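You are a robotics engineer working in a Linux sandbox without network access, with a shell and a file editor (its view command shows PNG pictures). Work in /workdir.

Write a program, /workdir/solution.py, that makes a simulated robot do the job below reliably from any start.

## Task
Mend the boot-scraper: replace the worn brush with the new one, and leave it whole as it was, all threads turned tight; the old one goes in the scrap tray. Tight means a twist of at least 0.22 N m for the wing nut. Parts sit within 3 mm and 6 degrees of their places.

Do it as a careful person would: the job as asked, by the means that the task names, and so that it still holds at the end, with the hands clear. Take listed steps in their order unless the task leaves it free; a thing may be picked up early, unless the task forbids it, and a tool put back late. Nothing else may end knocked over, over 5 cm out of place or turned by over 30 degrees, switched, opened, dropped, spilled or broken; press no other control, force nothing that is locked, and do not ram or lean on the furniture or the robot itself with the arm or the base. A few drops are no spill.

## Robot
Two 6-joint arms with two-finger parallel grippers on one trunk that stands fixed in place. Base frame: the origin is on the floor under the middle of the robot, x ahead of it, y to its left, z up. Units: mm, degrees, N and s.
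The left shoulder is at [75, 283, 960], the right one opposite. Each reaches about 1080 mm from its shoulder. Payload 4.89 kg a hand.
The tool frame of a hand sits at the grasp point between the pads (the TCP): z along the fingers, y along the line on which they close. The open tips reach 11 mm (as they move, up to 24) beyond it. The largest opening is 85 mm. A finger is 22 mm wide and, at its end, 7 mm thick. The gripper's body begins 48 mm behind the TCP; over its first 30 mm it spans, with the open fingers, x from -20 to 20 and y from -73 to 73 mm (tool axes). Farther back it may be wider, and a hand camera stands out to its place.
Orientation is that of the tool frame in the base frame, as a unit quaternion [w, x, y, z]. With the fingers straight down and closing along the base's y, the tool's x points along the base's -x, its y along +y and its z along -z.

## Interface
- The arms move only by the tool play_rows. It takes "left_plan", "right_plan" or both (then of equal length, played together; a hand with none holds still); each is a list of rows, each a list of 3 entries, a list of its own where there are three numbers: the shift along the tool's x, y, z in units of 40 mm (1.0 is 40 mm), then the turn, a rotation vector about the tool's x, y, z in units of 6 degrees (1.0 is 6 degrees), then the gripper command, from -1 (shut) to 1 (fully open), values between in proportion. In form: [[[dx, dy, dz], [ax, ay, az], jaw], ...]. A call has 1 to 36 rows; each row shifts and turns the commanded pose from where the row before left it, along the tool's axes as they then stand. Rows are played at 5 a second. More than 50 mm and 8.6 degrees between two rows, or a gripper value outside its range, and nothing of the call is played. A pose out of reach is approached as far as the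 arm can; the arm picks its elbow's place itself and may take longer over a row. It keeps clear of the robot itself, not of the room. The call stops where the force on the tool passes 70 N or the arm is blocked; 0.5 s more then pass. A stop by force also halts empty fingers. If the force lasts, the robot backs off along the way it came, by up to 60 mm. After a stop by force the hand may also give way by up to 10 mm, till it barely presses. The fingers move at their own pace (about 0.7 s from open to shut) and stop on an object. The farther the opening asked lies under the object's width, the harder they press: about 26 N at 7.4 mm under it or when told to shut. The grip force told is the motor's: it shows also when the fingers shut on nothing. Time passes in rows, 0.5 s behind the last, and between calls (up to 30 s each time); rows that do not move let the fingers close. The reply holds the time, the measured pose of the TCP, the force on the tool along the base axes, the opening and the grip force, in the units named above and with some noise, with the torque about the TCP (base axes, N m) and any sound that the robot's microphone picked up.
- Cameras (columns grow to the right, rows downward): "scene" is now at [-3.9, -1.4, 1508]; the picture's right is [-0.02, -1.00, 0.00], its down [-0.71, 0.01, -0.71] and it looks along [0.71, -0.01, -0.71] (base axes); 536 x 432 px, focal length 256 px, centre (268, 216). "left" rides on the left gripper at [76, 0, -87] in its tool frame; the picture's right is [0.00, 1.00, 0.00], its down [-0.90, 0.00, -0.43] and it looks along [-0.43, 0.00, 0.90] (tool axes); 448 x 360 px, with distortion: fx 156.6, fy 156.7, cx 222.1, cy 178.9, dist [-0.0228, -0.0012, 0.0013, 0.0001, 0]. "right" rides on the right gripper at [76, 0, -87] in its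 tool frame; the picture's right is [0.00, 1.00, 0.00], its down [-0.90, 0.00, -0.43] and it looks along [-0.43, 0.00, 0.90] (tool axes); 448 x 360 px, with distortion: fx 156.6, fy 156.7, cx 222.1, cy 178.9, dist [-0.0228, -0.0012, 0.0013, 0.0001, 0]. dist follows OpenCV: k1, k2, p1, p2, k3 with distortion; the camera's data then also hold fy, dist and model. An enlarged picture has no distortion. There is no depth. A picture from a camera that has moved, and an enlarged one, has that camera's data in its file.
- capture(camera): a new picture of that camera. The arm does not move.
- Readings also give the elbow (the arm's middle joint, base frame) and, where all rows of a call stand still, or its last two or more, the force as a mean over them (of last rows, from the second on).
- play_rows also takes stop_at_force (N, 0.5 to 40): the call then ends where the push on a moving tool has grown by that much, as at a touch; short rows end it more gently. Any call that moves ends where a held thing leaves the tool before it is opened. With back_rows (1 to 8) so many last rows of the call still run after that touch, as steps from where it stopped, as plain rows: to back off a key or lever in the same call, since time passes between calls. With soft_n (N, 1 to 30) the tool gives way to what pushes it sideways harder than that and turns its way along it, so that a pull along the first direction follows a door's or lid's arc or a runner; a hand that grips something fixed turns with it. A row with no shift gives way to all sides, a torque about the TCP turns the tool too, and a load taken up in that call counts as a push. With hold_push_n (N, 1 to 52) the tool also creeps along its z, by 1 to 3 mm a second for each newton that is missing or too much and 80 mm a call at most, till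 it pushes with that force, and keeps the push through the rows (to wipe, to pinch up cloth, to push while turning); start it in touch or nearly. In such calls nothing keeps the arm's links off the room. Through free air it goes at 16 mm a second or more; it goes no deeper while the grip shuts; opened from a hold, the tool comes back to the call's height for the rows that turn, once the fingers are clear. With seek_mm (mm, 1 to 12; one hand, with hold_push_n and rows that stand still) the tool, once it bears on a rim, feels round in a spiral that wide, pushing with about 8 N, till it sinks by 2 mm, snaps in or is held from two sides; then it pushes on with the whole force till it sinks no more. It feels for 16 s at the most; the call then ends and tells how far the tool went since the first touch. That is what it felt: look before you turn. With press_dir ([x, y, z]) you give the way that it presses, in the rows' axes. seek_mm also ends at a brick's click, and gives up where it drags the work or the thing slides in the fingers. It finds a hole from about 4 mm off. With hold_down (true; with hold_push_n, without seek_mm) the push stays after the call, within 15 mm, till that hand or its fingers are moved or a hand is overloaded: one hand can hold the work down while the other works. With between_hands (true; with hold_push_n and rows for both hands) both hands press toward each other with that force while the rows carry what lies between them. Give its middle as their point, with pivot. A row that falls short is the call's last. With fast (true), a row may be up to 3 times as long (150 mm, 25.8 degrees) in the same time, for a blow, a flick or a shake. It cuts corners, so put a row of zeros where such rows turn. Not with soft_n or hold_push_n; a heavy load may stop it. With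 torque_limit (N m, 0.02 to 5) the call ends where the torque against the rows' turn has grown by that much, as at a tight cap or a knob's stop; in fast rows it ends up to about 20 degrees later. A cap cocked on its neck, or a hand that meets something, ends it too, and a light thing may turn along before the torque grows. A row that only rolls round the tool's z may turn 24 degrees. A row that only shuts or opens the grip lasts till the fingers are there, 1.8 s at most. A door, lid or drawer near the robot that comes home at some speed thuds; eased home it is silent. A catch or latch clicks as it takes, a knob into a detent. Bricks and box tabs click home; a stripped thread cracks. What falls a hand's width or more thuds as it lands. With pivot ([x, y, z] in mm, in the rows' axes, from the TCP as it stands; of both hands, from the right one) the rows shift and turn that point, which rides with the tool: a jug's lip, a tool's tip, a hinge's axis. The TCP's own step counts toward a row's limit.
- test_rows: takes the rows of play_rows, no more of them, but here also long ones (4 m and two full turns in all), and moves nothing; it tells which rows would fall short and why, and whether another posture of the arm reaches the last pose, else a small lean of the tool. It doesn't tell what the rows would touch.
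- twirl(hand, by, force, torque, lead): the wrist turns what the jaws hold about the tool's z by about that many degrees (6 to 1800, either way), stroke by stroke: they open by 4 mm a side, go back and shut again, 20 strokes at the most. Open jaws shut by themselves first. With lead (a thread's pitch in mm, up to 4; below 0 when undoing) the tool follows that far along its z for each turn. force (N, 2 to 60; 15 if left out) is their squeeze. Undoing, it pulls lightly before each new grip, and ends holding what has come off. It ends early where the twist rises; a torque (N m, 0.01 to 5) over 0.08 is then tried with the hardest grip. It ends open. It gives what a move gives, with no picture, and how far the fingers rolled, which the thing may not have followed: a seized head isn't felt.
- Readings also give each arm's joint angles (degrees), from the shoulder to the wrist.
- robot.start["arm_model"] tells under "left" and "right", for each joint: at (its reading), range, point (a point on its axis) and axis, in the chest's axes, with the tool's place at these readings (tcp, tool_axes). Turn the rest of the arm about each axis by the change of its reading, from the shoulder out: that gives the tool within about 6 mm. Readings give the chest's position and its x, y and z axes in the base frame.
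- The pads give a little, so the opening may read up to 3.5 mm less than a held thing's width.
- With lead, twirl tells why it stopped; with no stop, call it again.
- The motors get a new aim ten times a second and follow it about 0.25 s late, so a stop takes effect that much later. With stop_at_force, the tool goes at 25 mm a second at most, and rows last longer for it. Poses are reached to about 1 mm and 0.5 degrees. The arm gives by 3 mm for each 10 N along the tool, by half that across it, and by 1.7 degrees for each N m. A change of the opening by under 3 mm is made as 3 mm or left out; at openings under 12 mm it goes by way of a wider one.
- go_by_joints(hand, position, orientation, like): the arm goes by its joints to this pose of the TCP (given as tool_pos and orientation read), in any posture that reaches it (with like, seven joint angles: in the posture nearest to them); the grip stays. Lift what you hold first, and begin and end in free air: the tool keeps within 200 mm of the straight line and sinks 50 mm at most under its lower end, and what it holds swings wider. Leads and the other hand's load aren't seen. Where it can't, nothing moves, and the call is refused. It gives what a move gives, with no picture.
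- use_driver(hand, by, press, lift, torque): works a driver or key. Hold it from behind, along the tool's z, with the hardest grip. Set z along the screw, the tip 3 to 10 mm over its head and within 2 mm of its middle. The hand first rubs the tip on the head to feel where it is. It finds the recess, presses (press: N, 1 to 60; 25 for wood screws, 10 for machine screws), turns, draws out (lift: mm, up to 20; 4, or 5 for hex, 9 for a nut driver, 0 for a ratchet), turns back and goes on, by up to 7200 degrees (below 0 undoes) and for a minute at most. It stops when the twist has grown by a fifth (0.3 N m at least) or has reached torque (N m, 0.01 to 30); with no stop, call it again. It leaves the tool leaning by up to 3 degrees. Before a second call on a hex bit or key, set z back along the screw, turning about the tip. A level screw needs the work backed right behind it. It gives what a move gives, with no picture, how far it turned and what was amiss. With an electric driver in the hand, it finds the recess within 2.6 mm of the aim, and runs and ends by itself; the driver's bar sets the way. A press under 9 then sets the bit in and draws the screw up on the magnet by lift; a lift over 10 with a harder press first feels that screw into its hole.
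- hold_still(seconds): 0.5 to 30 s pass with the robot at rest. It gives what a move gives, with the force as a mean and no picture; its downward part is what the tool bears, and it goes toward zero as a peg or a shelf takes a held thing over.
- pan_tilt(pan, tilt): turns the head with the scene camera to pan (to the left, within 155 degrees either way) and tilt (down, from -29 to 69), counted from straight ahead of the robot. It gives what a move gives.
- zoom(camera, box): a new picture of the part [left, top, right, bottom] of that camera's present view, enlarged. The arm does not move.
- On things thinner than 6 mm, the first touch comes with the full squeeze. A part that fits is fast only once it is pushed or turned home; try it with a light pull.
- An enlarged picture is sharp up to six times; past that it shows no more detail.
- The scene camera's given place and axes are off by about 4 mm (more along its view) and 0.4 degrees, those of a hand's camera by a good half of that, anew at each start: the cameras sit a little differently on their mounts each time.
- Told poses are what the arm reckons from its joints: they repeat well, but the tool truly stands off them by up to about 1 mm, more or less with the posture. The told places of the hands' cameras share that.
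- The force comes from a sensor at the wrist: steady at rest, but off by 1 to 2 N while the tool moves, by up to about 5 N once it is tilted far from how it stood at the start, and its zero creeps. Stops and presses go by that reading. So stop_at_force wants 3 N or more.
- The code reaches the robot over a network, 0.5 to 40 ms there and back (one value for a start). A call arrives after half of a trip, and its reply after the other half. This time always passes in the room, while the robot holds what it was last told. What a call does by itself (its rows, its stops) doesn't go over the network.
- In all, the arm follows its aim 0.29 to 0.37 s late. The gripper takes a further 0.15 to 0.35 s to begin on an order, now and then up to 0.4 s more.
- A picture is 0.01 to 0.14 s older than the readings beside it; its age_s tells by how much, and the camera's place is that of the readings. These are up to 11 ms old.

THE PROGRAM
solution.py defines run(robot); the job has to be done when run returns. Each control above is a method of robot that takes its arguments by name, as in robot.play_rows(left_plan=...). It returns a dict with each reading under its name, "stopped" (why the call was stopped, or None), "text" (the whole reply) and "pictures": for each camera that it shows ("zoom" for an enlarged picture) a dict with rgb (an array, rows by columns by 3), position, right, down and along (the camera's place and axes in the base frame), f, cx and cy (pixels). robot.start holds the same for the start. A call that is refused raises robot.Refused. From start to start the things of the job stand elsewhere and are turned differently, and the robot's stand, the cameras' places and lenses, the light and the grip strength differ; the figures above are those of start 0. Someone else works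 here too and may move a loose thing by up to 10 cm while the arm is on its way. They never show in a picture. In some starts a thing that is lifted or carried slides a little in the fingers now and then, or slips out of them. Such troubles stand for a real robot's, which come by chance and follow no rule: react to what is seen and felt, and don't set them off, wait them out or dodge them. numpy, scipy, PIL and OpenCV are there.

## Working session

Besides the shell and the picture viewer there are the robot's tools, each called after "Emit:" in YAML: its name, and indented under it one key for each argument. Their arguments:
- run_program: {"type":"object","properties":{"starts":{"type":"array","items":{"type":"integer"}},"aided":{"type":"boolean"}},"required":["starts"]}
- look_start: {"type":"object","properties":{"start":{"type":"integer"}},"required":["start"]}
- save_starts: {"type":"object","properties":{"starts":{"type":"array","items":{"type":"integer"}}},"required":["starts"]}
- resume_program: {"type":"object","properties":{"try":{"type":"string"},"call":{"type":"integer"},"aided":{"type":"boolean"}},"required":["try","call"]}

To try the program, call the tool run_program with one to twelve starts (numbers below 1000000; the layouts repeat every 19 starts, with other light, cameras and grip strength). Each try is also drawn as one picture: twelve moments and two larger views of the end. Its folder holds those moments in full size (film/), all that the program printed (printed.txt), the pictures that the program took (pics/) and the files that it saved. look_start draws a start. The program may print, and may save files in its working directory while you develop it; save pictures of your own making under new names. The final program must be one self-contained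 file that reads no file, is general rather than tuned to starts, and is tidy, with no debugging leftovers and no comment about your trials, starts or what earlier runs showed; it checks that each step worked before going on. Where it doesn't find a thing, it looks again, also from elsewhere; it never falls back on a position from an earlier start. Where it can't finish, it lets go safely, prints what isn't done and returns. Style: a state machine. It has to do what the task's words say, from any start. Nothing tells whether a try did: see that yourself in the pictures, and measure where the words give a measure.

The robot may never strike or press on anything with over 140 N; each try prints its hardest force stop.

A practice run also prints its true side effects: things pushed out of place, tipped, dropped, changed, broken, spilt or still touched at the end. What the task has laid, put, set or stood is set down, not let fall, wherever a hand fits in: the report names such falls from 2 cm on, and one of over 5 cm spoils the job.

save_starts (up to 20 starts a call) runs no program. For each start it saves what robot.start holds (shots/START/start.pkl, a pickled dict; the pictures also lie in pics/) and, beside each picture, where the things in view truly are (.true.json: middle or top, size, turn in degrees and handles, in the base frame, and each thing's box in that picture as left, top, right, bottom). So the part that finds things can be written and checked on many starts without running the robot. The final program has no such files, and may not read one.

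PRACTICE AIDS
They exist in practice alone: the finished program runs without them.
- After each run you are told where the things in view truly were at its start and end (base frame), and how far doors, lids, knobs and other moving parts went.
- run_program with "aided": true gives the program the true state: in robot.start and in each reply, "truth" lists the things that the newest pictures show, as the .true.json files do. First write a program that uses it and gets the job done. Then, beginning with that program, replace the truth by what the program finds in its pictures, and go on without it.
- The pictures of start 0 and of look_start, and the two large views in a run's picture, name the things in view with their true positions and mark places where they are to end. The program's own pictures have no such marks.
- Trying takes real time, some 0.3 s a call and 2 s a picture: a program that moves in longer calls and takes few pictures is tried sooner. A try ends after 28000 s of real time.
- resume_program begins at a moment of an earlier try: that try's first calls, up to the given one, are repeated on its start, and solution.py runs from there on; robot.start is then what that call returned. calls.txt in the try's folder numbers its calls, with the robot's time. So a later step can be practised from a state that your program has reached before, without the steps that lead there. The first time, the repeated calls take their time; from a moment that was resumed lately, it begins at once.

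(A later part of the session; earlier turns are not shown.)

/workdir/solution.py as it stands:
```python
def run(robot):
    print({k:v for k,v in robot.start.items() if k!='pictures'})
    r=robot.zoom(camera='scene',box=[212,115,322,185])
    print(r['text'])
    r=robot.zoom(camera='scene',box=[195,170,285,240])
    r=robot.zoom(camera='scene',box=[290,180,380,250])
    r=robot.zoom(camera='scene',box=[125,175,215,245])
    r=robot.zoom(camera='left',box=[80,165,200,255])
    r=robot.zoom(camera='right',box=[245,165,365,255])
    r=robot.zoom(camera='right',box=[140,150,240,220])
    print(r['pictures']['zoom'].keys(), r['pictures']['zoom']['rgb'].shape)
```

View /workdir/pics/all.png

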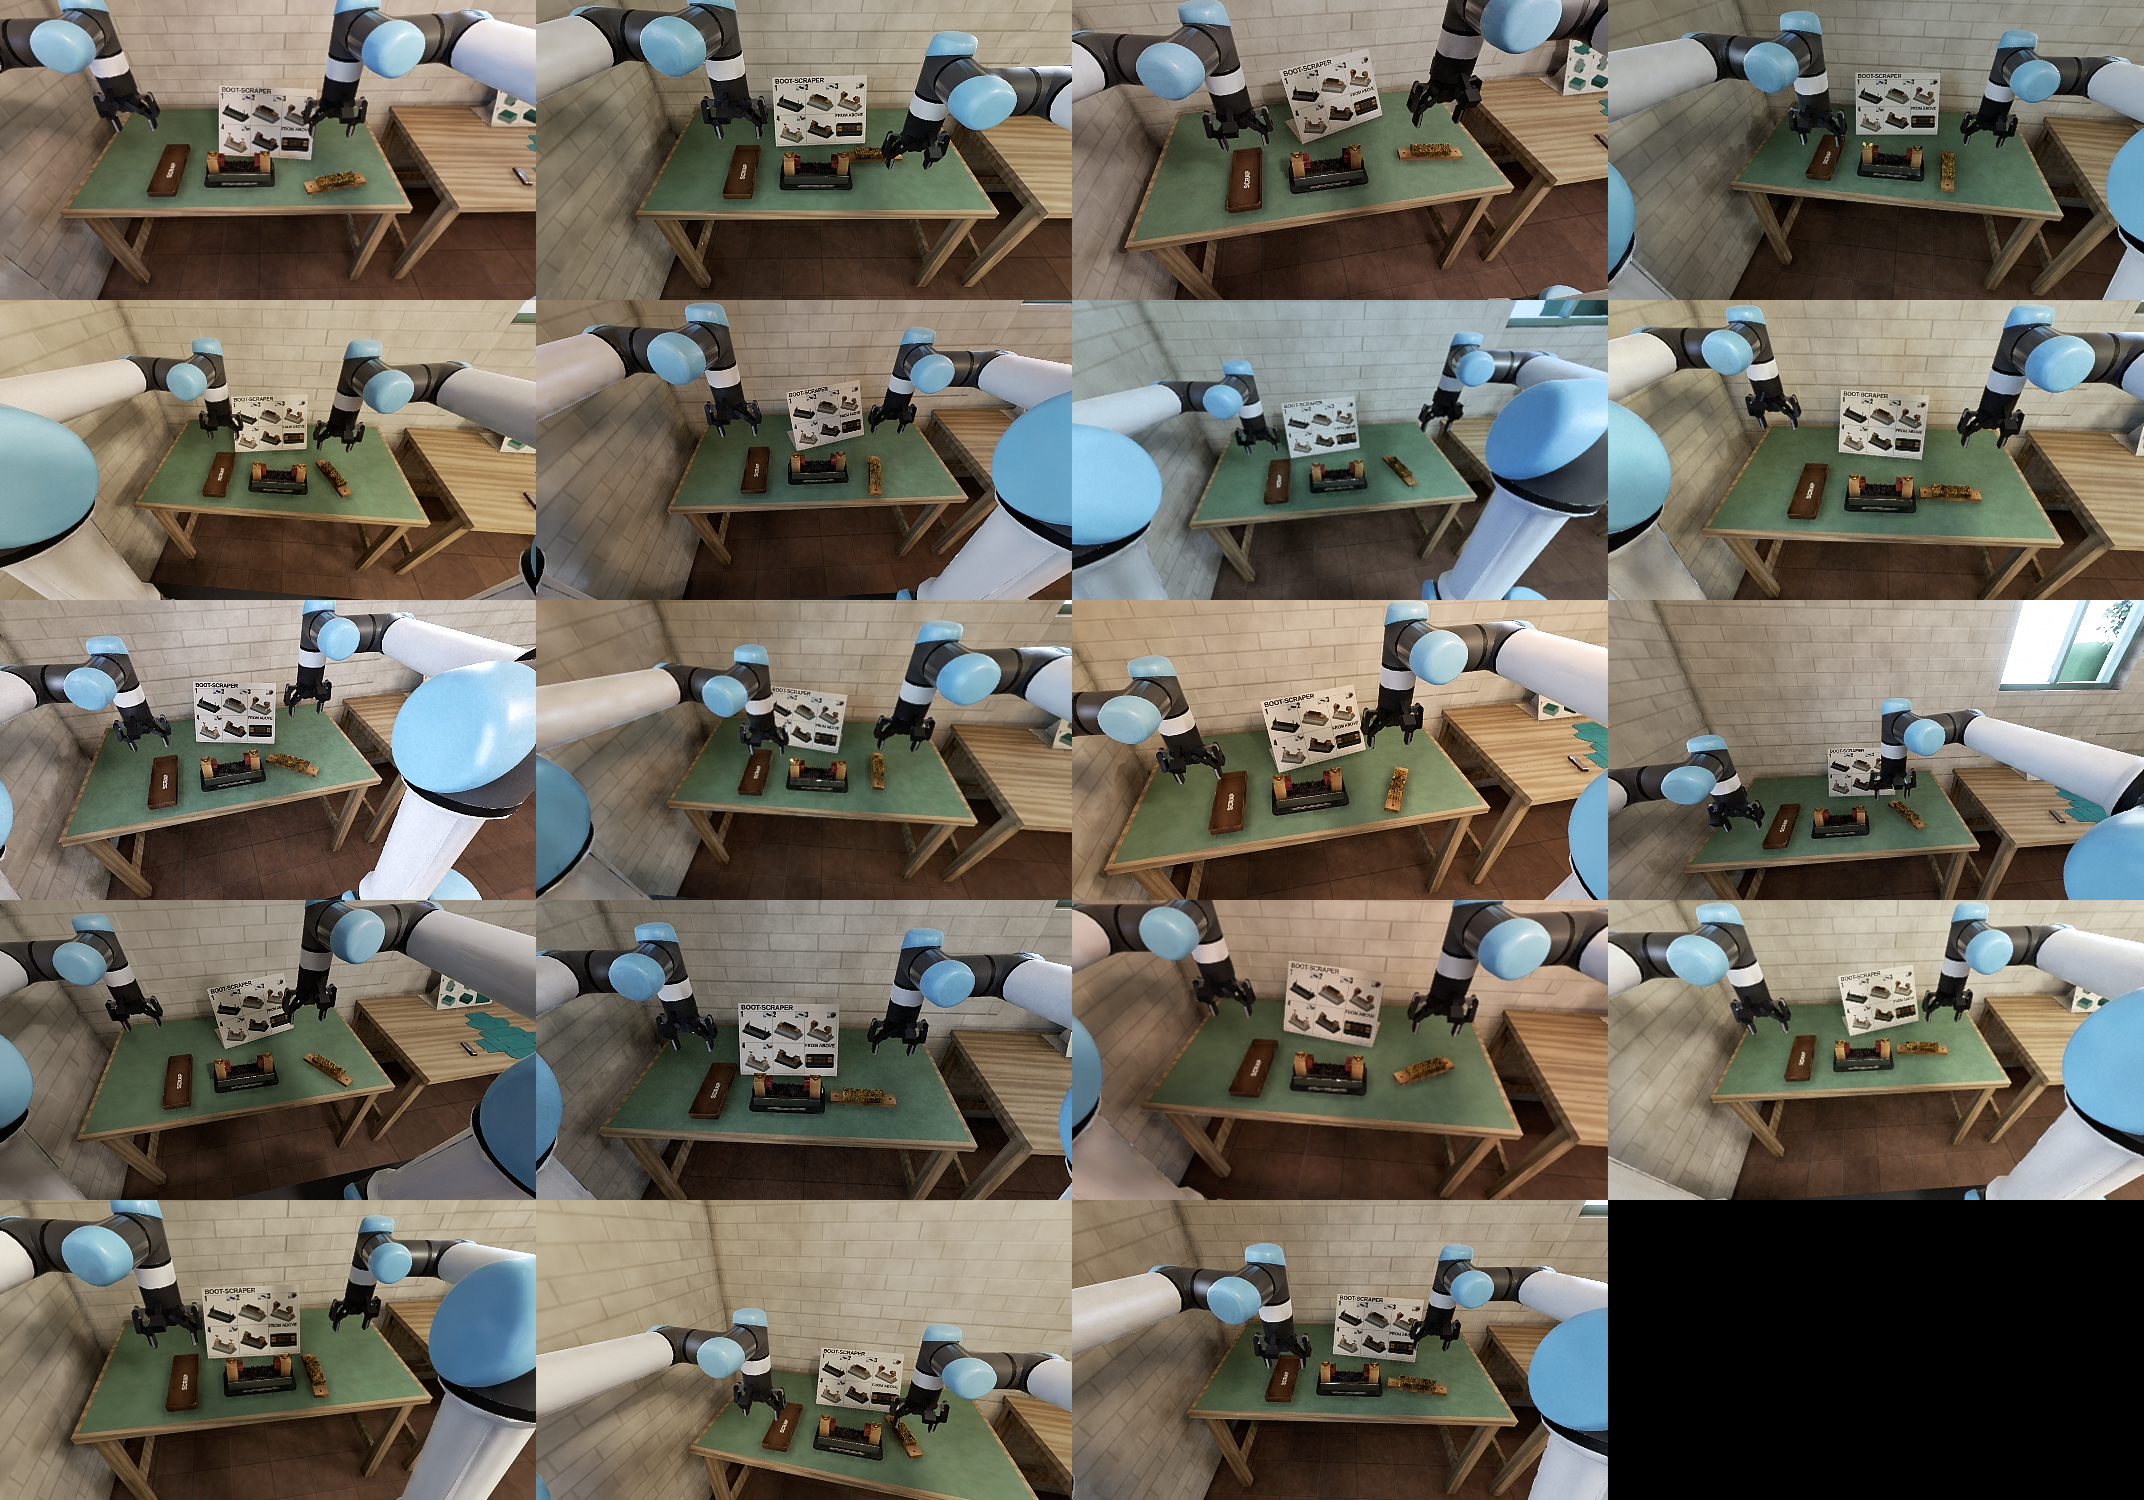

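```bash
cd /workdir; mkdir -p dev; cat > dev/lib0.py <<'E'
import numpy as np, time, cv2
from scipy.spatial.transform import Rotation as Rot
def quat2R(q): return Rot.from_quat([q[1],q[2],q[3],q[0]]).as_matrix()
def down(yaw, lean=0):
    R0=np.diag([-1.,1,-1])
    return Rot.from_euler('z',yaw,degrees=True).as_matrix()@R0@Rot.from_euler('y',lean,degrees=True).as_matrix()
class Bot:
    def __init__(s,robot):
        s.r=robot; s.last=robot.start; s.jaw={'left':1.,'right':1.}
    def pose(s,h): return np.array(s.last[h+'_tool_pos']),quat2R(s.last[h+'_orientation'])
    def call(s,name,**k):
        t=time.time()
        r=getattr(s.r,name)(**k)
        if 'left_tool_pos' in r: s.last=r
        s.dt=time.time()-t
        return r
    def show(s,h,tag=''):
        l=s.last
        print(tag,l['clock'],h,l[h+'_tool_pos'],l[h+'_orientation'],'F',l[h+'_ft_force'],'T',l[h+'_ft_torque'],'w',l[h+'_grip_width'],l[h+'_gripper_force'],l[h+'_joint angles'],l['stopped'],list(l.get('pictures',{})), round(s.dt,2))
    def rows(s,h,p,R,step=40,ang=8,jaw=None):
        p0,R0=s.pose(h)
        if R is None: R=R0
        rv=Rot.from_matrix(R0.T@R).as_rotvec()
        d=np.array(p)-p0
        n=max(1,int(np.ceil(max(np.linalg.norm(d)/step,np.degrees(np.linalg.norm(rv))/ang))))
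        if jaw is not None: s.jaw[h]=jaw
        out=[]
        for i in range(n):
            Ri=R0@Rot.from_rotvec(rv*i/n).as_matrix()
            out.append([(Ri.T@d/n/40).tolist(),(np.degrees(rv)/n/6).tolist(),s.jaw[h]])
        return out
    def move(s,h,p,R=None,step=40,ang=8,jaw=None,**k):
        rows=s.rows(h,p,R,step,ang,jaw)
        for i in range(0,len(rows),36):
            r=s.call('play_rows',**{h+'_plan':rows[i:i+36]},**k)
            if r['stopped']: break
        s.show(h,'move %s'%np.round(p,1))
        return r
    def grip(s,h,w,n=1):
        s.jaw[h]=w/42.5-1
        r=s.call('play_rows',**{h+'_plan':[[[0,0,0],[0,0,0],s.jaw[h]]]*n}); s.show(h,'grip'); return r
E
cat dev/lib0.py > solution.py; cat >> solution.py <<'E'
def run(robot):
    b=Bot(robot)
    r=b.move('left',[700,300,1000],down(0)); print(r['text'])
    r=b.move('left',[770,205,920],down(0))
    r=b.call('capture',camera='left'); print(r['text'],b.dt)
    r=b.call('zoom',camera='left',box=[164,110,284,206]); print(r['text'],b.dt)
    r=b.move('left',[740,100,900],down(0))
    r=b.call('capture',camera='left')
    r=b.move('left',[785,140,900],down(-90))
    r=b.call('capture',camera='left')
    r=b.move('left',[785,260,880],down(-90,-35))
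    r=b.call('capture',camera='left')
    r=b.move('left',[785,260,880],down(-90,35))
    r=b.call('capture',camera='left')
    r=b.call('test_rows',left_plan=[[[0,0,20],[0,0,0],1]]); print(r)
    r=b.call('pan_tilt',pan=5,tilt=43); print(r['text'], list(r['pictures']))
E
```

```text
(no output)
```

Emit:
run_program:
  starts: [0]

```text
start 0: the program ran to its end; ended at 12 s after 14 calls; force stops 0; side effects: none; picture: runs/003_start0/film.png
truly, at the start (base frame, mm): new brush middle [709.0, -288.0, 761.0], turned 103.0 degrees; side brush middle [785.0, 193.0, 805.0], turned -90.0 degrees; side brush middle [785.0, 7.0, 805.0], turned 90.0 degrees; wing nut middle [785.0, 205.0, 851.0], turned -90.0 degrees; wing nut middle [785.0, -5.0, 851.0], turned -90.0 degrees; worn brush middle [785.0, 100.0, 773.0], turned -90.0 degrees; boots scrap top [805.0, 400.0, 744.0], turned 0.0 degrees; scrap tray middle [805.0, 400.0, 755.0], turned 0.0 degrees
truly, at the end (base frame, mm): new brush middle [709.0, -288.0, 761.0], turned 103.0 degrees; side brush middle [785.0, 193.0, 805.0], turned -90.0 degrees; side brush middle [785.0, 7.0, 805.0], turned 90.0 degrees; wing nut middle [785.0, 205.0, 851.0], turned -90.0 degrees; wing nut middle [785.0, -5.0, 851.0], turned -90.0 degrees; worn brush middle [785.0, 100.0, 773.0], turned -90.0 degrees; boots scrap top [805.0, 400.0, 744.0], turned 0.0 degrees; scrap tray middle [805.0, 400.0, 755.0], turned 0.0 degrees; boot-scraper base middle [772.0, 100.0, 793.0], turned -90.0 degrees; leaflet middle [981.0, -13.0, 873.0], turned -96.0 degrees
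right_grip_width: 85.1
right_gripper_force: 0.3
right_joint angles: [13.1, 3.5, 0.0, 89.1, 92.5, 90.0, 13.1]
right_elbow: [82.9, -407.0, 1383.9]
left joints allow a turn about the tool's z of: [170.0, -170.0]
chest position: [-0.0, -0.0, 960.0]
chest axes: [[1.0, -0.0001, 0.0002], [0.0001, 1.0, 0.0], [-0.0002, 0.0, 1.0]]
head pan, tilt: [-1.0, 45.1]
move [770 205 920] 3.1 left [770.9, 205.1, 920.2] [-0.001, 0.001, 1.0, 0.001] F [-0.3, -1.1, 0.5] T [0.14, -0.03, 0.0] w 85.1 0.1 [6.5, 38.1, 0.0, 71.6, 109.5, 90.1, 6.4] None [] 0.9
taken 0.48137593269348145
3.70 times; it has an f, cx and cy of its own 0.37819790840148926
move [740 100 900] 4.3 left [740.2, 99.9, 899.4] [0.003, -0.003, 1.0, 0.0] F [0.0, -0.8, 0.5] T [0.11, 0.0, 0.0] w 85.1 0.0 [14.9, 40.1, 0.0, 71.4, 111.8, 90.0, 15.2] None [] 0.85
move [785 140 900] 7.3 left [785.5, 140.1, 900.4] [0.0, 0.708, 0.707, -0.002] F [0.0, -0.8, 0.1] T [0.12, -0.01, -0.01] w 85.1 0.1 [11.1, 43.9, 0.0, 64.5, 108.2, 89.8, -79.0] None [] 1.9
move [785 260 880] 9.0 left [785.0, 260.1, 880.1] [0.212, 0.673, 0.676, -0.212] F [-0.8, -0.9, -1.0] T [0.0, -0.08, 0.07] w 85.1 0.1 [-9.0, 40.1, 0.0, 80.0, 114.0, 55.6, -100.7] None [] 1.03
move [785 260 880] 11.4 left [784.7, 260.2, 880.2] [-0.212, 0.675, 0.674, 0.212] F [0.8, -1.8, 1.1] T [0.13, 0.05, 0.03] w 85.1 0.0 [12.5, 47.4, 0.0, 65.8, 104.7, 124.0, -75.0] None [] 1.48
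{'stopped': None, 'text': 'left hand would fall short: row 1 (row 1: joint 2 at its end (1 is at the shoulder); short by 100.0 mm and 0.0 degrees; no clear posture reaches the last pose from here)', 'left hand would fall short': 'row 1 (row 1: joint 2 at its end (1 is at the shoulder); short by 100.0 mm and 0.0 degrees; no clear posture reaches the last pose from here)', 'pictures': {}}
clock: 12.5
left_tool_pos: [784.8, 260.2, 879.8]
left_orientation: [-0.212, 0.675, 0.674, 0.212]
left_ft_force: [0.8, -1.8, 1.4]
left_ft_torque: [0.1, 0.06, 0.02]
left_grip_width: 85.1
left_gripper_force: 0.1
left_joint angles: [12.5, 47.4, 0.0, 65.8, 104.7, 124.0, -75.0]
left_elbow: [363.9, 345.0, 1247.7]
right_tool_pos: [533.4, -172.0, 1124.6]
right_orientation: [0.0, 0.0, 1.0, 0.0]
right_ft_force: [-0.5, 1.1, -0.7]
right_ft_torque: [-0.16, -0.09, 0.01]
right_grip_width: 85.1
right_gripper_force: 0.0
right_joint angles: [13.1, 3.5, 0.0, 89.1, 92.5, 90.0, 13.1]
right_elbow: [83.9, -407.0, 1384.1]
chest position: [0.1, -0.0, 960.0]
chest axes: [[1.0, 0.0, 0.0], [0.0, 1.0, 0.0], [0.0, 0.0, 1.0]]
head pan, tilt: [5.0, 42.9] []
```

```bash
cd /workdir; grep move runs/003_start0/printed.txt; cat runs/003_start0/calls.txt; ls runs/003_start0/pics; cat > dev/mont.py <<'E'
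import sys
from PIL import Image, ImageDraw
out=sys.argv[1]; cols=int(sys.argv[2]); sc=float(sys.argv[3]); fs=sys.argv[4:]
ims=[Image.open(f).convert('RGB') for f in fs]
ims=[i.resize((int(i.width*sc),int(i.height*sc)),Image.LANCZOS) for i in ims]
w=max(i.width for i in ims);h=max(i.height for i in ims)
W=Image.new('RGB',(w*cols,h*((len(ims)+cols-1)//cols)))
for k,i in enumerate(ims):
    ImageDraw.Draw(i).text((3,3),'/'.join(fs[k].split('/')[-3:]).replace('pics/',''),fill=(255,255,0))
    W.paste(i,((k%cols)*w,(k//cols)*h))
W.save(out)
E
python3 dev/mont.py pics/m.png 3 1.3 runs/003_start0/pics/00[1-9]*.png runs/003_start0/pics/01*.png
```

```text
move [ 700  300 1000] 1.6 left [699.5, 300.0, 1000.0] [-0.001, 0.001, 1.0, 0.0] F [-0.4, -0.6, 0.6] T [0.08, -0.06, 0.01] w 85.1 0.0 [-1.2, 22.3, 0.0, 84.1, 106.3, 90.0, -1.3] None [] 1.06
move [770 205 920] 3.1 left [770.9, 205.1, 920.2] [-0.001, 0.001, 1.0, 0.001] F [-0.3, -1.1, 0.5] T [0.14, -0.03, 0.0] w 85.1 0.1 [6.5, 38.1, 0.0, 71.6, 109.5, 90.1, 6.4] None [] 0.9
move [740 100 900] 4.3 left [740.2, 99.9, 899.4] [0.003, -0.003, 1.0, 0.0] F [0.0, -0.8, 0.5] T [0.11, 0.0, 0.0] w 85.1 0.0 [14.9, 40.1, 0.0, 71.4, 111.8, 90.0, 15.2] None [] 0.85
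move [785 140 900] 7.3 left [785.5, 140.1, 900.4] [0.0, 0.708, 0.707, -0.002] F [0.0, -0.8, 0.1] T [0.12, -0.01, -0.01] w 85.1 0.1 [11.1, 43.9, 0.0, 64.5, 108.2, 89.8, -79.0] None [] 1.9
move [785 260 880] 9.0 left [785.0, 260.1, 880.1] [0.212, 0.673, 0.676, -0.212] F [-0.8, -0.9, -1.0] T [0.0, -0.08, 0.07] w 85.1 0.1 [-9.0, 40.1, 0.0, 80.0, 114.0, 55.6, -100.7] None [] 1.03
move [785 260 880] 11.4 left [784.7, 260.2, 880.2] [-0.212, 0.675, 0.674, 0.212] F [0.8, -1.8, 1.1] T [0.13, 0.05, 0.03] w 85.1 0.0 [12.5, 47.4, 0.0, 65.8, 104.7, 124.0, -75.0] None [] 1.48
1 1.6 s play_rows
2 3.1 s play_rows
3 3.1 s capture
4 3.1 s zoom
5 4.3 s play_rows
6 4.3 s capture
7 7.3 s play_rows
8 7.3 s capture
9 9.0 s play_rows
10 9.0 s capture
11 11.4 s play_rows
12 11.4 s capture
13 11.4 s test_rows
14 12.5 s pan_tilt
000_left.json
000_left.png
000_right.json
000_right.png
000_scene.json
000_scene.png
003_left.json
003_left.png
004_zoom.json
004_zoom.png
006_left.json
006_left.png
009_left.json
009_left.png
011_left.json
011_left.png
013_left.json
013_left.png
```

View /workdir/pics/m.png

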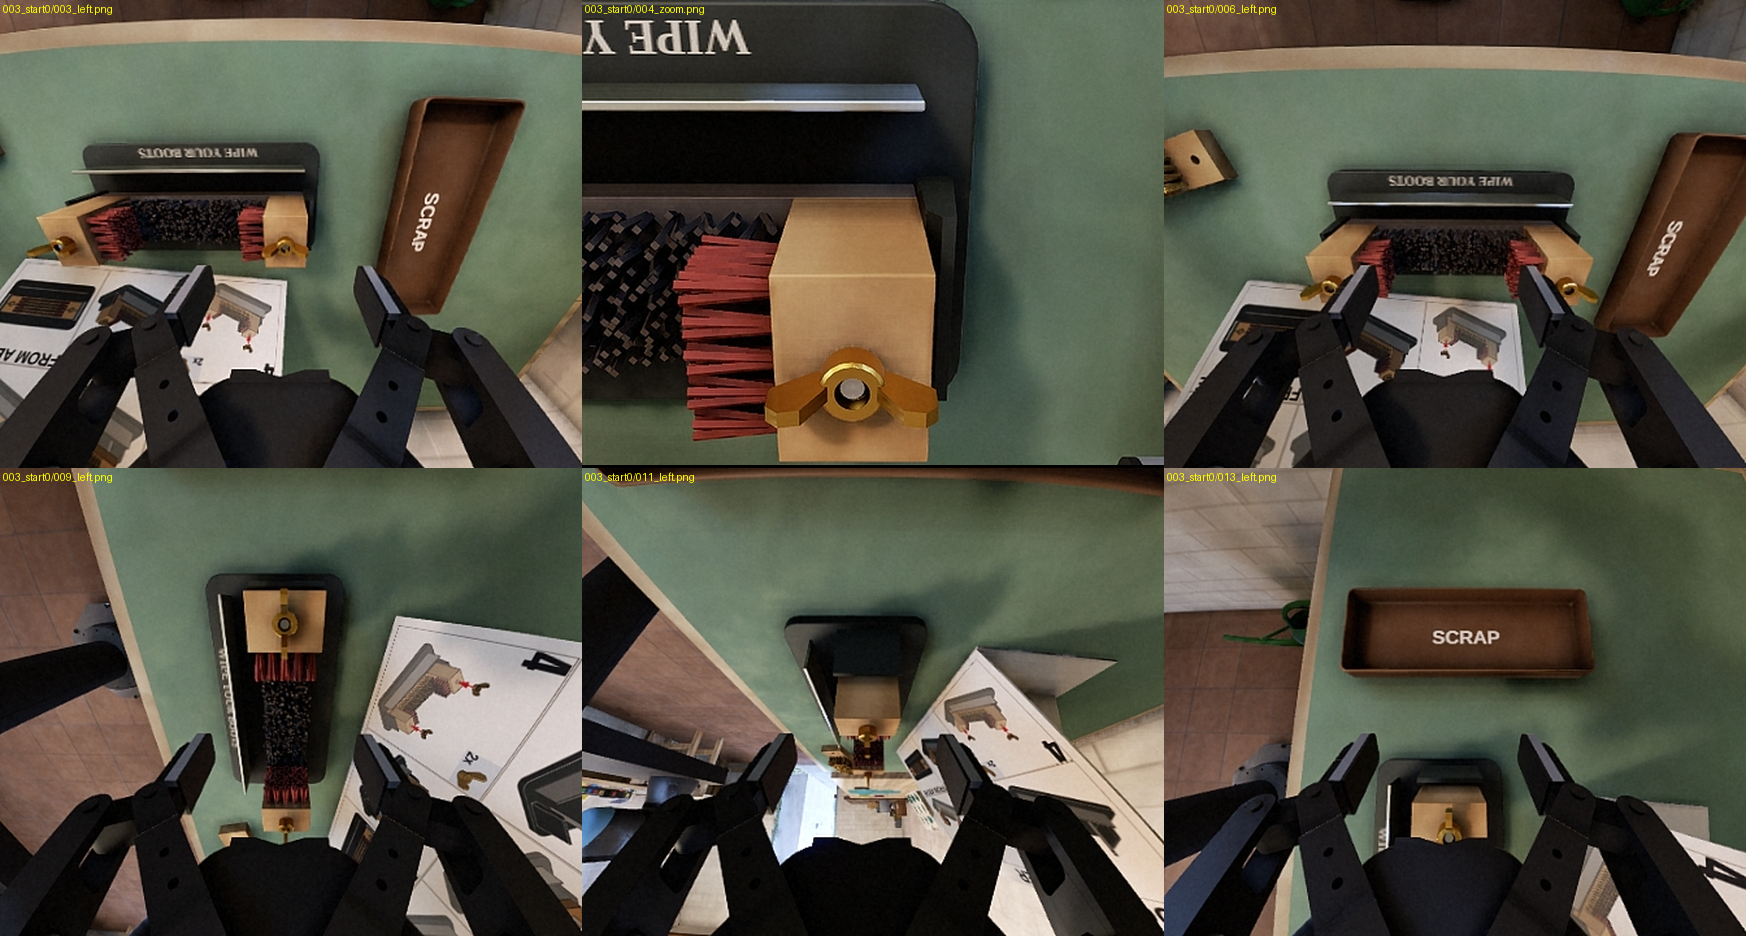

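```bash
cd /workdir; cat > dev/vis.py <<'E'
import json, numpy as np, cv2
from PIL import Image
def load(path):
    path=path.replace('.png','').replace('.json','')
    c=json.load(open(path+'.json')); c['rgb']=np.array(Image.open(path+'.png').convert('RGB')); return c
def proj(c,P):
    P=np.asarray(P,float); d=P-np.array(c['position'])
    z=d@np.array(c['along']); x=d@np.array(c['right'])/z; y=d@np.array(c['down'])/z
    if c.get('dist') is not None:
        k1,k2,p1,p2,k3=c['dist']; r2=x*x+y*y; g=1+k1*r2+k2*r2**2+k3*r2**3
        x,y=x*g+2*p1*x*y+p2*(r2+2*x*x), y*g+p1*(r2+2*y*y)+2*p2*x*y
    return np.stack([c['f']*x+c['cx'],c.get('fy',c['f'])*y+c['cy']],-1)
def ray(c,uv):
    uv=np.asarray(uv,float)
    x=(uv[...,0]-c['cx'])/c['f']; y=(uv[...,1]-c['cy'])/c.get('fy',c['f'])
    if c.get('dist') is not None:
        q=cv2.undistortPoints(np.stack([x,y],-1).reshape(-1,1,2),np.eye(3),np.array(c['dist'],float)).reshape(uv.shape); x,y=q[...,0],q[...,1]
    return x[...,None]*np.array(c['right'])+y[...,None]*np.array(c['down'])+np.array(c['along'])
def hit(c,uv,z):
    d=ray(c,uv); o=np.array(c['position']); return o+d*((z-o[2])/d[...,2])[...,None]
def ortho(c,x0,y0,z,hx,hy,res,grid=None):
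    xs=x0+np.arange(hx,-hx-1e-6,-res); ys=y0+np.arange(hy,-hy-1e-6,-res)
    X,Y=np.meshgrid(xs,ys,indexing='ij'); uv=proj(c,np.stack([X,Y,np.full_like(X,z)],-1)).astype(np.float32)-0.5
    im=cv2.remap(c['rgb'],uv[...,0],uv[...,1],cv2.INTER_CUBIC)
    if grid:
        for k in np.arange(-int(hx/grid)*grid,hx+1e-6,grid):
            i=int(round((hx-k)/res)); 
            if i<im.shape[0]: im[i,::3]=(0,255,255); cv2.putText(im,'%g'%k,(2,i-2),0,.35,(255,255,0))
        for k in np.arange(-int(hy/grid)*grid,hy+1e-6,grid):
            i=int(round((hy-k)/res)); 
            if i<im.shape[1]: im[::3,i]=(0,255,255); cv2.putText(im,'%g'%k,(i+2,10),0,.35,(255,255,0))
    return im
E
python3 -c "
import sys; sys.path.insert(0,'dev')
from vis import *
c=load('runs/003_start0/pics/004_zoom');print({k:v for k,v in c.items() if k!='rgb'})
c3=load('runs/003_start0/pics/003_left');print({k:v for k,v in c3.items() if k!='rgb'})
c9=load('runs/003_start0/pics/009_left')
a=[ortho(c,785,205,840,35,35,.125,5),ortho(c,785,205,852,35,35,.125,5),ortho(c9,785,205,840,35,35,.125,5)]
b=[ortho(c,785,205,770,70,70,.25,10),ortho(c,755,205,800,70,70,.25,10),ortho(c9,785,205,800,70,70,.25,10)]
Image.fromarray(np.vstack([np.hstack(a),np.hstack(b)])).save('pics/m.png')
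"
```

```text
{'position': [695.6, 204.9, 1008.1], 'right': [0.0005, 1.0, 0.0021], 'down': [0.9039, -0.0015, 0.4276], 'along': [0.4276, 0.0017, -0.9039], 'f': 579.0, 'cx': 216.9, 'cy': 257.5, 'age_s': 0.027}
{'position': [695.6, 204.9, 1008.1], 'right': [0.0005, 1.0, 0.0021], 'down': [0.9039, -0.0015, 0.4276], 'along': [0.4276, 0.0017, -0.9039], 'f': 156.6, 'cx': 222.1, 'cy': 178.9, 'fy': 156.7, 'dist': [-0.0228, -0.0012, 0.0013, 0.0001, 0], 'model': 'radial', 'age_s': 0.027}
```

View /workdir/pics/m.png

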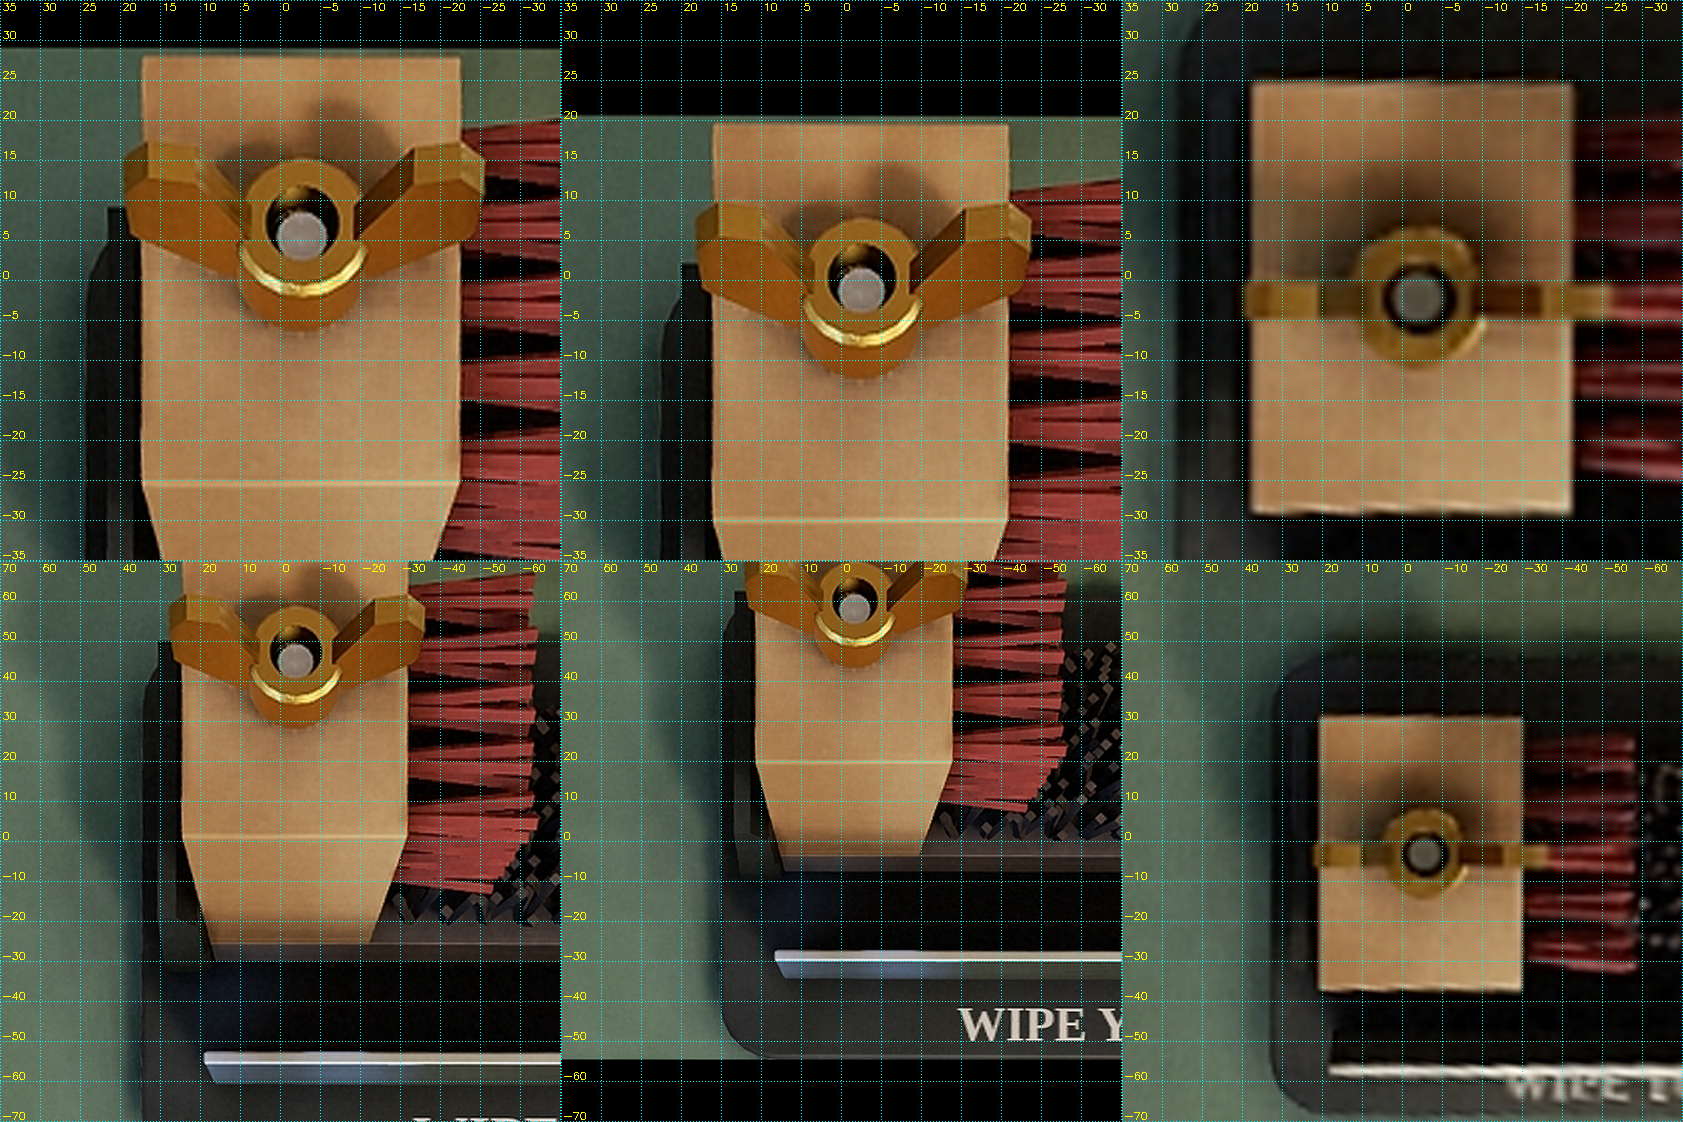

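```bash
cd /workdir; cat >> dev/lib0.py <<'E'
def txt(r):
    return [l for l in r['text'].split('\n') if not l.startswith(('left_','right_','chest','head','clock'))]
def tr(r,names=('wing nut',)):
    return [(o['name'],o.get('centre'),o['yaw'],o.get('tilt')) for o in r.get('truth',[]) if o['name'] in names]
E
cat dev/lib0.py > solution.py; cat >> solution.py <<'E'
def run(robot):
    b=Bot(robot); h='left'
    b.move(h,[785,205,930],down(0),jaw=0.4)
    b.move(h,[785,205,866],down(0),step=20)
    b.move(h,[785,205,866],down(0),step=20)
    r=b.call('capture',camera=h); print(tr(r))
    b.grip(h,36)
    r=b.call('zoom',camera=h,box=[164,130,284,226]); print(tr(r))
    r=b.call('twirl',hand=h,by=-360,lead=-1.0,force=30); b.show(h,'twirl'); print(txt(r))
    r=b.call('zoom',camera=h,box=[164,130,284,226]); print(tr(r))
    r=b.call('twirl',hand=h,by=-1800,lead=-1.0,force=30); b.show(h,'twirl'); print(txt(r))
    r=b.call('zoom',camera=h,box=[164,130,284,226]); print(tr(r))
    r=b.call('capture',camera=h); print(tr(r))
E
```

```text
(no output)
```

Emit:
run_program:
  starts: [0]
  aided: true

```text
start 0: the program ran to its end; ended at 119 s after 11 calls; force stops 0; side effects: none; picture: runs/004_start0/film.png
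truly, at the start (base frame, mm): new brush middle [709.0, -288.0, 761.0], turned 103.0 degrees; side brush middle [785.0, 193.0, 805.0], turned -90.0 degrees; side brush middle [785.0, 7.0, 805.0], turned 90.0 degrees; wing nut middle [785.0, 205.0, 851.0], turned -90.0 degrees; wing nut middle [785.0, -5.0, 851.0], turned -90.0 degrees; worn brush middle [785.0, 100.0, 773.0], turned -90.0 degrees; boots scrap top [805.0, 400.0, 744.0], turned 0.0 degrees; scrap tray middle [805.0, 400.0, 755.0], turned 0.0 degrees
truly, at the end (base frame, mm): new brush middle [709.0, -288.0, 761.0], turned 103.0 degrees; side brush middle [785.0, 193.0, 805.0], turned -90.0 degrees; side brush middle [785.0, 7.0, 805.0], turned 90.0 degrees; wing nut middle [785.0, 205.0, 855.0], turned 49.0 degrees; wing nut middle [785.0, -5.0, 851.0], turned -90.0 degrees; worn brush middle [785.0, 100.0, 773.0], turned -90.0 degrees; boots scrap top [805.0, 400.0, 744.0], turned 0.0 degrees; boot-scraper base middle [773.0, 100.0, 793.0], turned -90.0 degrees; scrap tray middle [805.0, 400.0, 755.0], turned 0.0 degrees; leaflet middle [981.0, -13.0, 873.0], turned -96.0 degrees
move [785 205 930] 3.1 left [785.0, 206.1, 930.7] [0.0, 0.001, 1.0, 0.0] F [0.0, -1.4, 0.4] T [0.19, -0.01, -0.01] w 59.2 0.0 [6.2, 39.4, 0.0, 67.8, 107.2, 90.0, 6.1] None [] 2.26
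move [785 205 866] 5.4 left [784.6, 204.1, 865.6] [0.0, 0.001, 1.0, 0.0] F [-0.2, -1.5, 0.4] T [0.2, -0.02, 0.0] w 59.2 0.0 [6.4, 42.7, 0.0, 72.1, 114.8, 90.0, 6.3] None [] 1.66
move [785 205 866] 6.2 left [785.7, 205.1, 865.4] [0.0, 0.001, 1.0, 0.0] F [-0.1, -1.6, 0.4] T [0.21, 0.0, 0.01] w 59.2 0.1 [6.3, 42.8, 0.0, 71.9, 114.7, 90.0, 6.2] None [] 0.78
[('wing nut', [785.0, 205.0, 851.0], -90.0, 0), ('wing nut', [785.0, -5.0, 851.0], -90.0, 0)]
grip 7.5 left [785.8, 204.8, 865.6] [0.0, -0.003, 1.0, -0.001] F [-0.5, -0.8, 1.4] T [0.05, -0.04, 0.06] w 40.0 17.7 [6.3, 42.8, 0.0, 71.9, 114.7, 89.9, 6.7] None [] 1.77
[('wing nut', [785.0, 205.0, 851.0], -90.0, 0), ('wing nut', [785.0, -5.0, 851.0], -90.0, 0)]
twirl 46.5 left [784.8, 204.9, 867.7] [0.003, -0.005, 1.0, -0.005] F [-0.4, -0.7, 0.3] T [0.09, -0.04, -0.01] w 58.9 0.1 [6.2, 42.4, 0.0, 72.5, 115.2, 89.5, 6.7] None [] 58.58
['fingers rolled: -360.0', 'strokes: 4']
[('wing nut', [785.0, 205.0, 852.0], -90.0, 0), ('wing nut', [785.0, -5.0, 851.0], -90.0, 0)]
twirl 118.5 left [785.2, 204.8, 871.9] [-0.001, 0.94, -0.341, 0.006] F [-0.6, -1.8, 0.8] T [0.26, -0.08, 0.0] w 58.9 0.1 [6.3, 42.1, 0.0, 72.4, 115.2, 89.9, 146.4] None [] 113.51
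['fingers rolled: -860.0', 'strokes: 6']
[('wing nut', [785.0, 205.0, 855.0], 49.0, 0), ('wing nut', [785.0, -5.0, 851.0], -90.0, 0)]
[('wing nut', [785.0, 205.0, 855.0], 49.0, 0), ('wing nut', [785.0, -5.0, 851.0], -90.0, 0)]
```

```bash
cd /workdir; cat > dev/lib0.py <<'E'
import numpy as np, time, cv2
from scipy.spatial.transform import Rotation as Rot
np.set_printoptions(precision=2,suppress=True,linewidth=200)
def quat2R(q): return Rot.from_quat([q[1],q[2],q[3],q[0]]).as_matrix()
def down(yaw, lean=0):
    R0=np.diag([-1.,1,-1])
    return Rot.from_euler('z',yaw,degrees=True).as_matrix()@R0@Rot.from_euler('y',lean,degrees=True).as_matrix()
def txt(r):
    return [l for l in r['text'].split('\n') if not l.startswith(('left_','right_','chest','head','clock','left joints','right joints'))]
def tr(r,names=('wing nut',)):
    return [(o['name'],o.get('centre'),o['yaw'],o.get('tilt')) for o in r.get('truth',[]) if o['name'] in names]
class Bot:
    def __init__(s,robot):
        s.r=robot; s.last=robot.start; s.jaw={h:min(1,s.last[h+'_grip_width']/42.5-1) for h in ('left','right')}
        s.cmd={h:s.pose(h) for h in ('left','right')}
    def pose(s,h): return np.array(s.last[h+'_tool_pos']),quat2R(s.last[h+'_orientation'])
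    def call(s,name,**k):
        t=time.time()
        r=getattr(s.r,name)(**k)
        if 'left_tool_pos' in r: s.last=r
        s.dt=time.time()-t
        return r
    def show(s,h,tag=''):
        l=s.last; p,R=s.pose(h); pc,Rc=s.cmd[h]
        print(tag,'t',l['clock'],'p',p,'e',p-pc,np.degrees(Rot.from_matrix(R@Rc.T).as_rotvec()),'F',l[h+'_ft_force'],'T',l[h+'_ft_torque'],'w',l[h+'_grip_width'],l[h+'_gripper_force'],'j6',l[h+'_joint angles'][-1],l['stopped'],txt(l), round(s.dt,1))
    def play(s,h,rows,tag='play',**k):
        p,R=s.cmd[h]
        for d,a,j in rows:
            p=p+R@np.array(d)*40; R=R@Rot.from_rotvec(np.radians(np.array(a)*6.)).as_matrix(); s.jaw[h]=j
        r=s.call('play_rows',**{h+'_plan':rows},**k)
        s.cmd[h]=(p,R)
        s.show(h,tag)
        if r['stopped'] or 'hold_push_n' in k or 'soft_n' in k: s.cmd[h]=s.pose(h)
        return r
    def rows(s,h,p,R,step=40,ang=8,jaw=None):
        p0,R0=s.cmd[h]
        if R is None: R=R0
        rv=Rot.from_matrix(R0.T@R).as_rotvec()
        d=np.array(p)-p0
        n=max(1,int(np.ceil(max(np.linalg.norm(d)/step,np.degrees(np.linalg.norm(rv))/ang))))
        if jaw is not None: s.jaw[h]=jaw/42.5-1
        out=[]
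        for i in range(n):
            Ri=R0@Rot.from_rotvec(rv*i/n).as_matrix()
            out.append([(Ri.T@d/n/40).tolist(),(np.degrees(rv)/n/6).tolist(),s.jaw[h]])
        return out
    def move(s,h,p,R=None,step=40,ang=8,jaw=None,**k):
        rows=s.rows(h,p,R,step,ang,jaw)
        for i in range(0,len(rows),36):
            r=s.play(h,rows[i:i+36],'move',**k)
            if r['stopped']: break
        return r
    def rel(s,h,d,**k): return s.move(h,s.cmd[h][0]+np.array(d),None,**k)
    def grip(s,h,w,n=1):
        return s.play(h,[[[0,0,0],[0,0,0],w/42.5-1]]*n,'grip')
    def still(s,h,n=2,**k): return s.play(h,[[[0,0,0],[0,0,0],s.jaw[h]]]*n,'still',**k)
    def roll(s,h,deg,dz=0,step=22.5,**k):
        n=int(np.ceil(abs(deg)/step))
        return s.play(h,[[[0,0,dz/n/40],[0,0,deg/n/6],s.jaw[h]]]*n,'roll',**k)
    def zoom(s,h,box=[164,130,284,226],names=('wing nut',)):
        r=s.call('zoom',camera=h,box=box); print('ZOOM',tr(r,names)); return r
E
cat dev/lib0.py > solution.py; cat >> solution.py <<'E'
def run(robot):
    b=Bot(robot); h='left'
    b.move(h,[785,205,930],down(0),jaw=55); b.still(h); b.still(h)
    b.roll(h,90); b.still(h)
    b.roll(h,-180); b.still(h)
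    b.roll(h,90); b.still(h)
    b.move(h,[785,205,866],down(0),step=20); b.still(h)
    for d in ([.3,0,0],[.3,0,0],[.3,0,0],[-.3,0,0],[-.3,0,0],[-.3,0,0],[0,.3,0],[0,.3,0],[0,-.3,0],[0,-.3,0]): b.rel(h,d)
    b.grip(h,30)
    b.roll(h,-90,-.3); b.still(h)
    for i in range(13):
        b.grip(h,52)
        b.roll(h,180)
        b.grip(h,30); b.still(h)
        b.roll(h,-180,-.625)
        b.rel(h,[0,0,2]); r=b.still(h)
        b.zoom(h)
        if r[h+'_ft_force'][2]>-2: break
        b.rel(h,[0,0,-2])
    b.rel(h,[0,0,20],step=5)
    b.zoom(h)
E
```

```text
(no output)
```

Emit:
run_program:
  starts: [0]
  aided: true

```text
start 0: the program ran to its end; ended at 92 s after 79 calls; force stops 0; side effects: boots nut0 is still touched; picture: runs/005_start0/film.png
truly, at the start (base frame, mm): new brush middle [709.0, -288.0, 761.0], turned 103.0 degrees; side brush middle [785.0, 193.0, 805.0], turned -90.0 degrees; side brush middle [785.0, 7.0, 805.0], turned 90.0 degrees; wing nut middle [785.0, 205.0, 851.0], turned -90.0 degrees; wing nut middle [785.0, -5.0, 851.0], turned -90.0 degrees; worn brush middle [785.0, 100.0, 773.0], turned -90.0 degrees; boots scrap top [805.0, 400.0, 744.0], turned 0.0 degrees; scrap tray middle [805.0, 400.0, 755.0], turned 0.0 degrees
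truly, at the end (base frame, mm): new brush middle [709.0, -288.0, 761.0], turned 103.0 degrees; side brush middle [783.0, 193.0, 810.0], turned -90.0 degrees; side brush middle [785.0, 6.0, 806.0], turned 90.0 degrees; wing nut middle [783.0, 204.0, 860.0], turned 2.0 degrees; wing nut middle [785.0, -6.0, 852.0], turned -90.0 degrees; worn brush middle [784.0, 100.0, 776.0], turned -90.0 degrees; boots scrap top [805.0, 400.0, 744.0], turned 0.0 degrees; boot-scraper base middle [772.0, 100.0, 796.0], turned -90.0 degrees; scrap tray middle [805.0, 400.0, 755.0], turned 0.0 degrees; leaflet middle [981.0, -13.0, 873.0], turned -96.0 degrees
69.8] e [-0.1  0.4  1. ] [ 0.08  0.24 -0.16] F [-0.5, -1.7, 1.0] T [0.23, -0.08, 0.0] w 51.5 0.1 j6 -83.8 None [] 1.9
grip t 75.2 p [785.  205.4 870. ] e [0.  0.4 1.2] [ 0.08  0.24 -0.16] F [0.8, -1.5, 1.1] T [0.21, 0.0, -0.02] w 40.0 22.9 j6 -83.9 None [] 2.2
still t 76.2 p [785.  205.4 870. ] e [0.  0.4 1.2] [ 0.08  0.24 -0.16] F [0.7, -1.4, 1.5] T [0.2, -0.04, -0.03] w 40.0 23.2 j6 -83.9 None [] 2.3
roll t 78.4 p [784.9 204.3 870.6] e [-0.1  -0.7   1.18] [-0.32 -0.16 -0.  ] F [-1.0, -3.4, 0.2] T [0.1, -0.09, -0.02] w 40.0 22.9 j6 96.3 None [] 5.8
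move t 79.2 p [784.9 204.3 870.6] e [-0.1  -0.7  -0.82] [-0.24 -0.08  0.08] F [-0.2, -3.7, -3.4] T [0.06, -0.16, -0.03] w 40.0 23.0 j6 96.4 None [] 1.9
still t 80.3 p [784.9 204.3 870.6] e [-0.1  -0.7  -0.82] [-0.24 -0.08  0.08] F [0.0, -4.1, -3.2] T [0.1, -0.11, -0.02] w 40.0 23.3 j6 96.4 None [] 2.5
ZOOM [('wing nut', [785.0, 205.0, 854.0], -179.0, 0), ('wing nut', [785.0, -5.0, 851.0], -90.0, 0)]
move t 81.1 p [784.9 204.3 870.6] e [-0.1  -0.7   1.18] [-0.24 -0.08  0.08] F [-1.0, -3.6, 0.2] T [0.06, -0.09, -0.01] w 40.0 23.2 j6 96.4 None [] 2.2
grip t 82.1 p [785.2 205.3 870.5] e [0.2  0.3  1.08] [-0.24 -0.08  0.16] F [-0.1, -1.3, 0.3] T [0.19, -0.02, 0.0] w 51.5 0.1 j6 96.4 None [] 1.5
roll t 84.3 p [785.  205.2 870.6] e [0.   0.2  1.18] [-0.16  0.32 -0.16] F [0.0, -1.2, -0.2] T [0.16, 0.0, 0.01] w 51.5 0.0 j6 -84.0 None [] 1.9
grip t 85.6 p [785.1 205.2 870.9] e [0.1  0.2  1.48] [-0.24 -0.24 -0.16] F [0.5, -1.0, 0.7] T [0.11, -0.03, -0.02] w 40.0 23.5 j6 -84.0 None [] 2.3
still t 86.6 p [785.1 205.2 870.9] e [0.1  0.2  1.48] [-0.24 -0.24 -0.16] F [0.8, -1.3, 1.0] T [0.15, -0.03, -0.01] w 40.0 23.2 j6 -83.9 None [] 2.2
roll t 88.8 p [785.  204.5 871.7] e [ 0.   -0.5   1.65] [-0.08  0.24  0.16] F [1.1, -3.8, 0.9] T [0.13, -0.01, -0.03] w 40.0 23.6 j6 96.5 None [] 5.6
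move t 89.6 p [785.  204.5 871.7] e [ 0.   -0.5  -0.35] [-0.08  0.24  0.16] F [1.0, -3.7, -1.3] T [0.11, -0.08, -0.03] w 40.0 23.2 j6 96.5 None [] 1.9
still t 90.7 p [785.  204.5 871.7] e [ 0.   -0.5  -0.35] [-0.08  0.24  0.32] F [1.3, -3.7, -1.3] T [0.09, -0.02, -0.02] w 40.0 23.6 j6 96.5 None [] 2.7
ZOOM [('wing nut', [785.0, 205.0, 855.0], 2.0, 0), ('wing nut', [785.0, -5.0, 851.0], -90.0, 0)]
move t 92.1 p [783.6 203.7 879.4] e [ -1.4   -1.3  -12.65] [-0.24  0.73  0.16] F [-0.3, -7.4, -27.8] T [0.13, -0.04, -0.01] w 40.0 23.7 j6 96.5 None [] 3.4
ZOOM [('wing nut', [783.0, 204.0, 860.0], 2.0, 1), ('wing nut', [785.0, -6.0, 852.0], -90.0, 1)]
```

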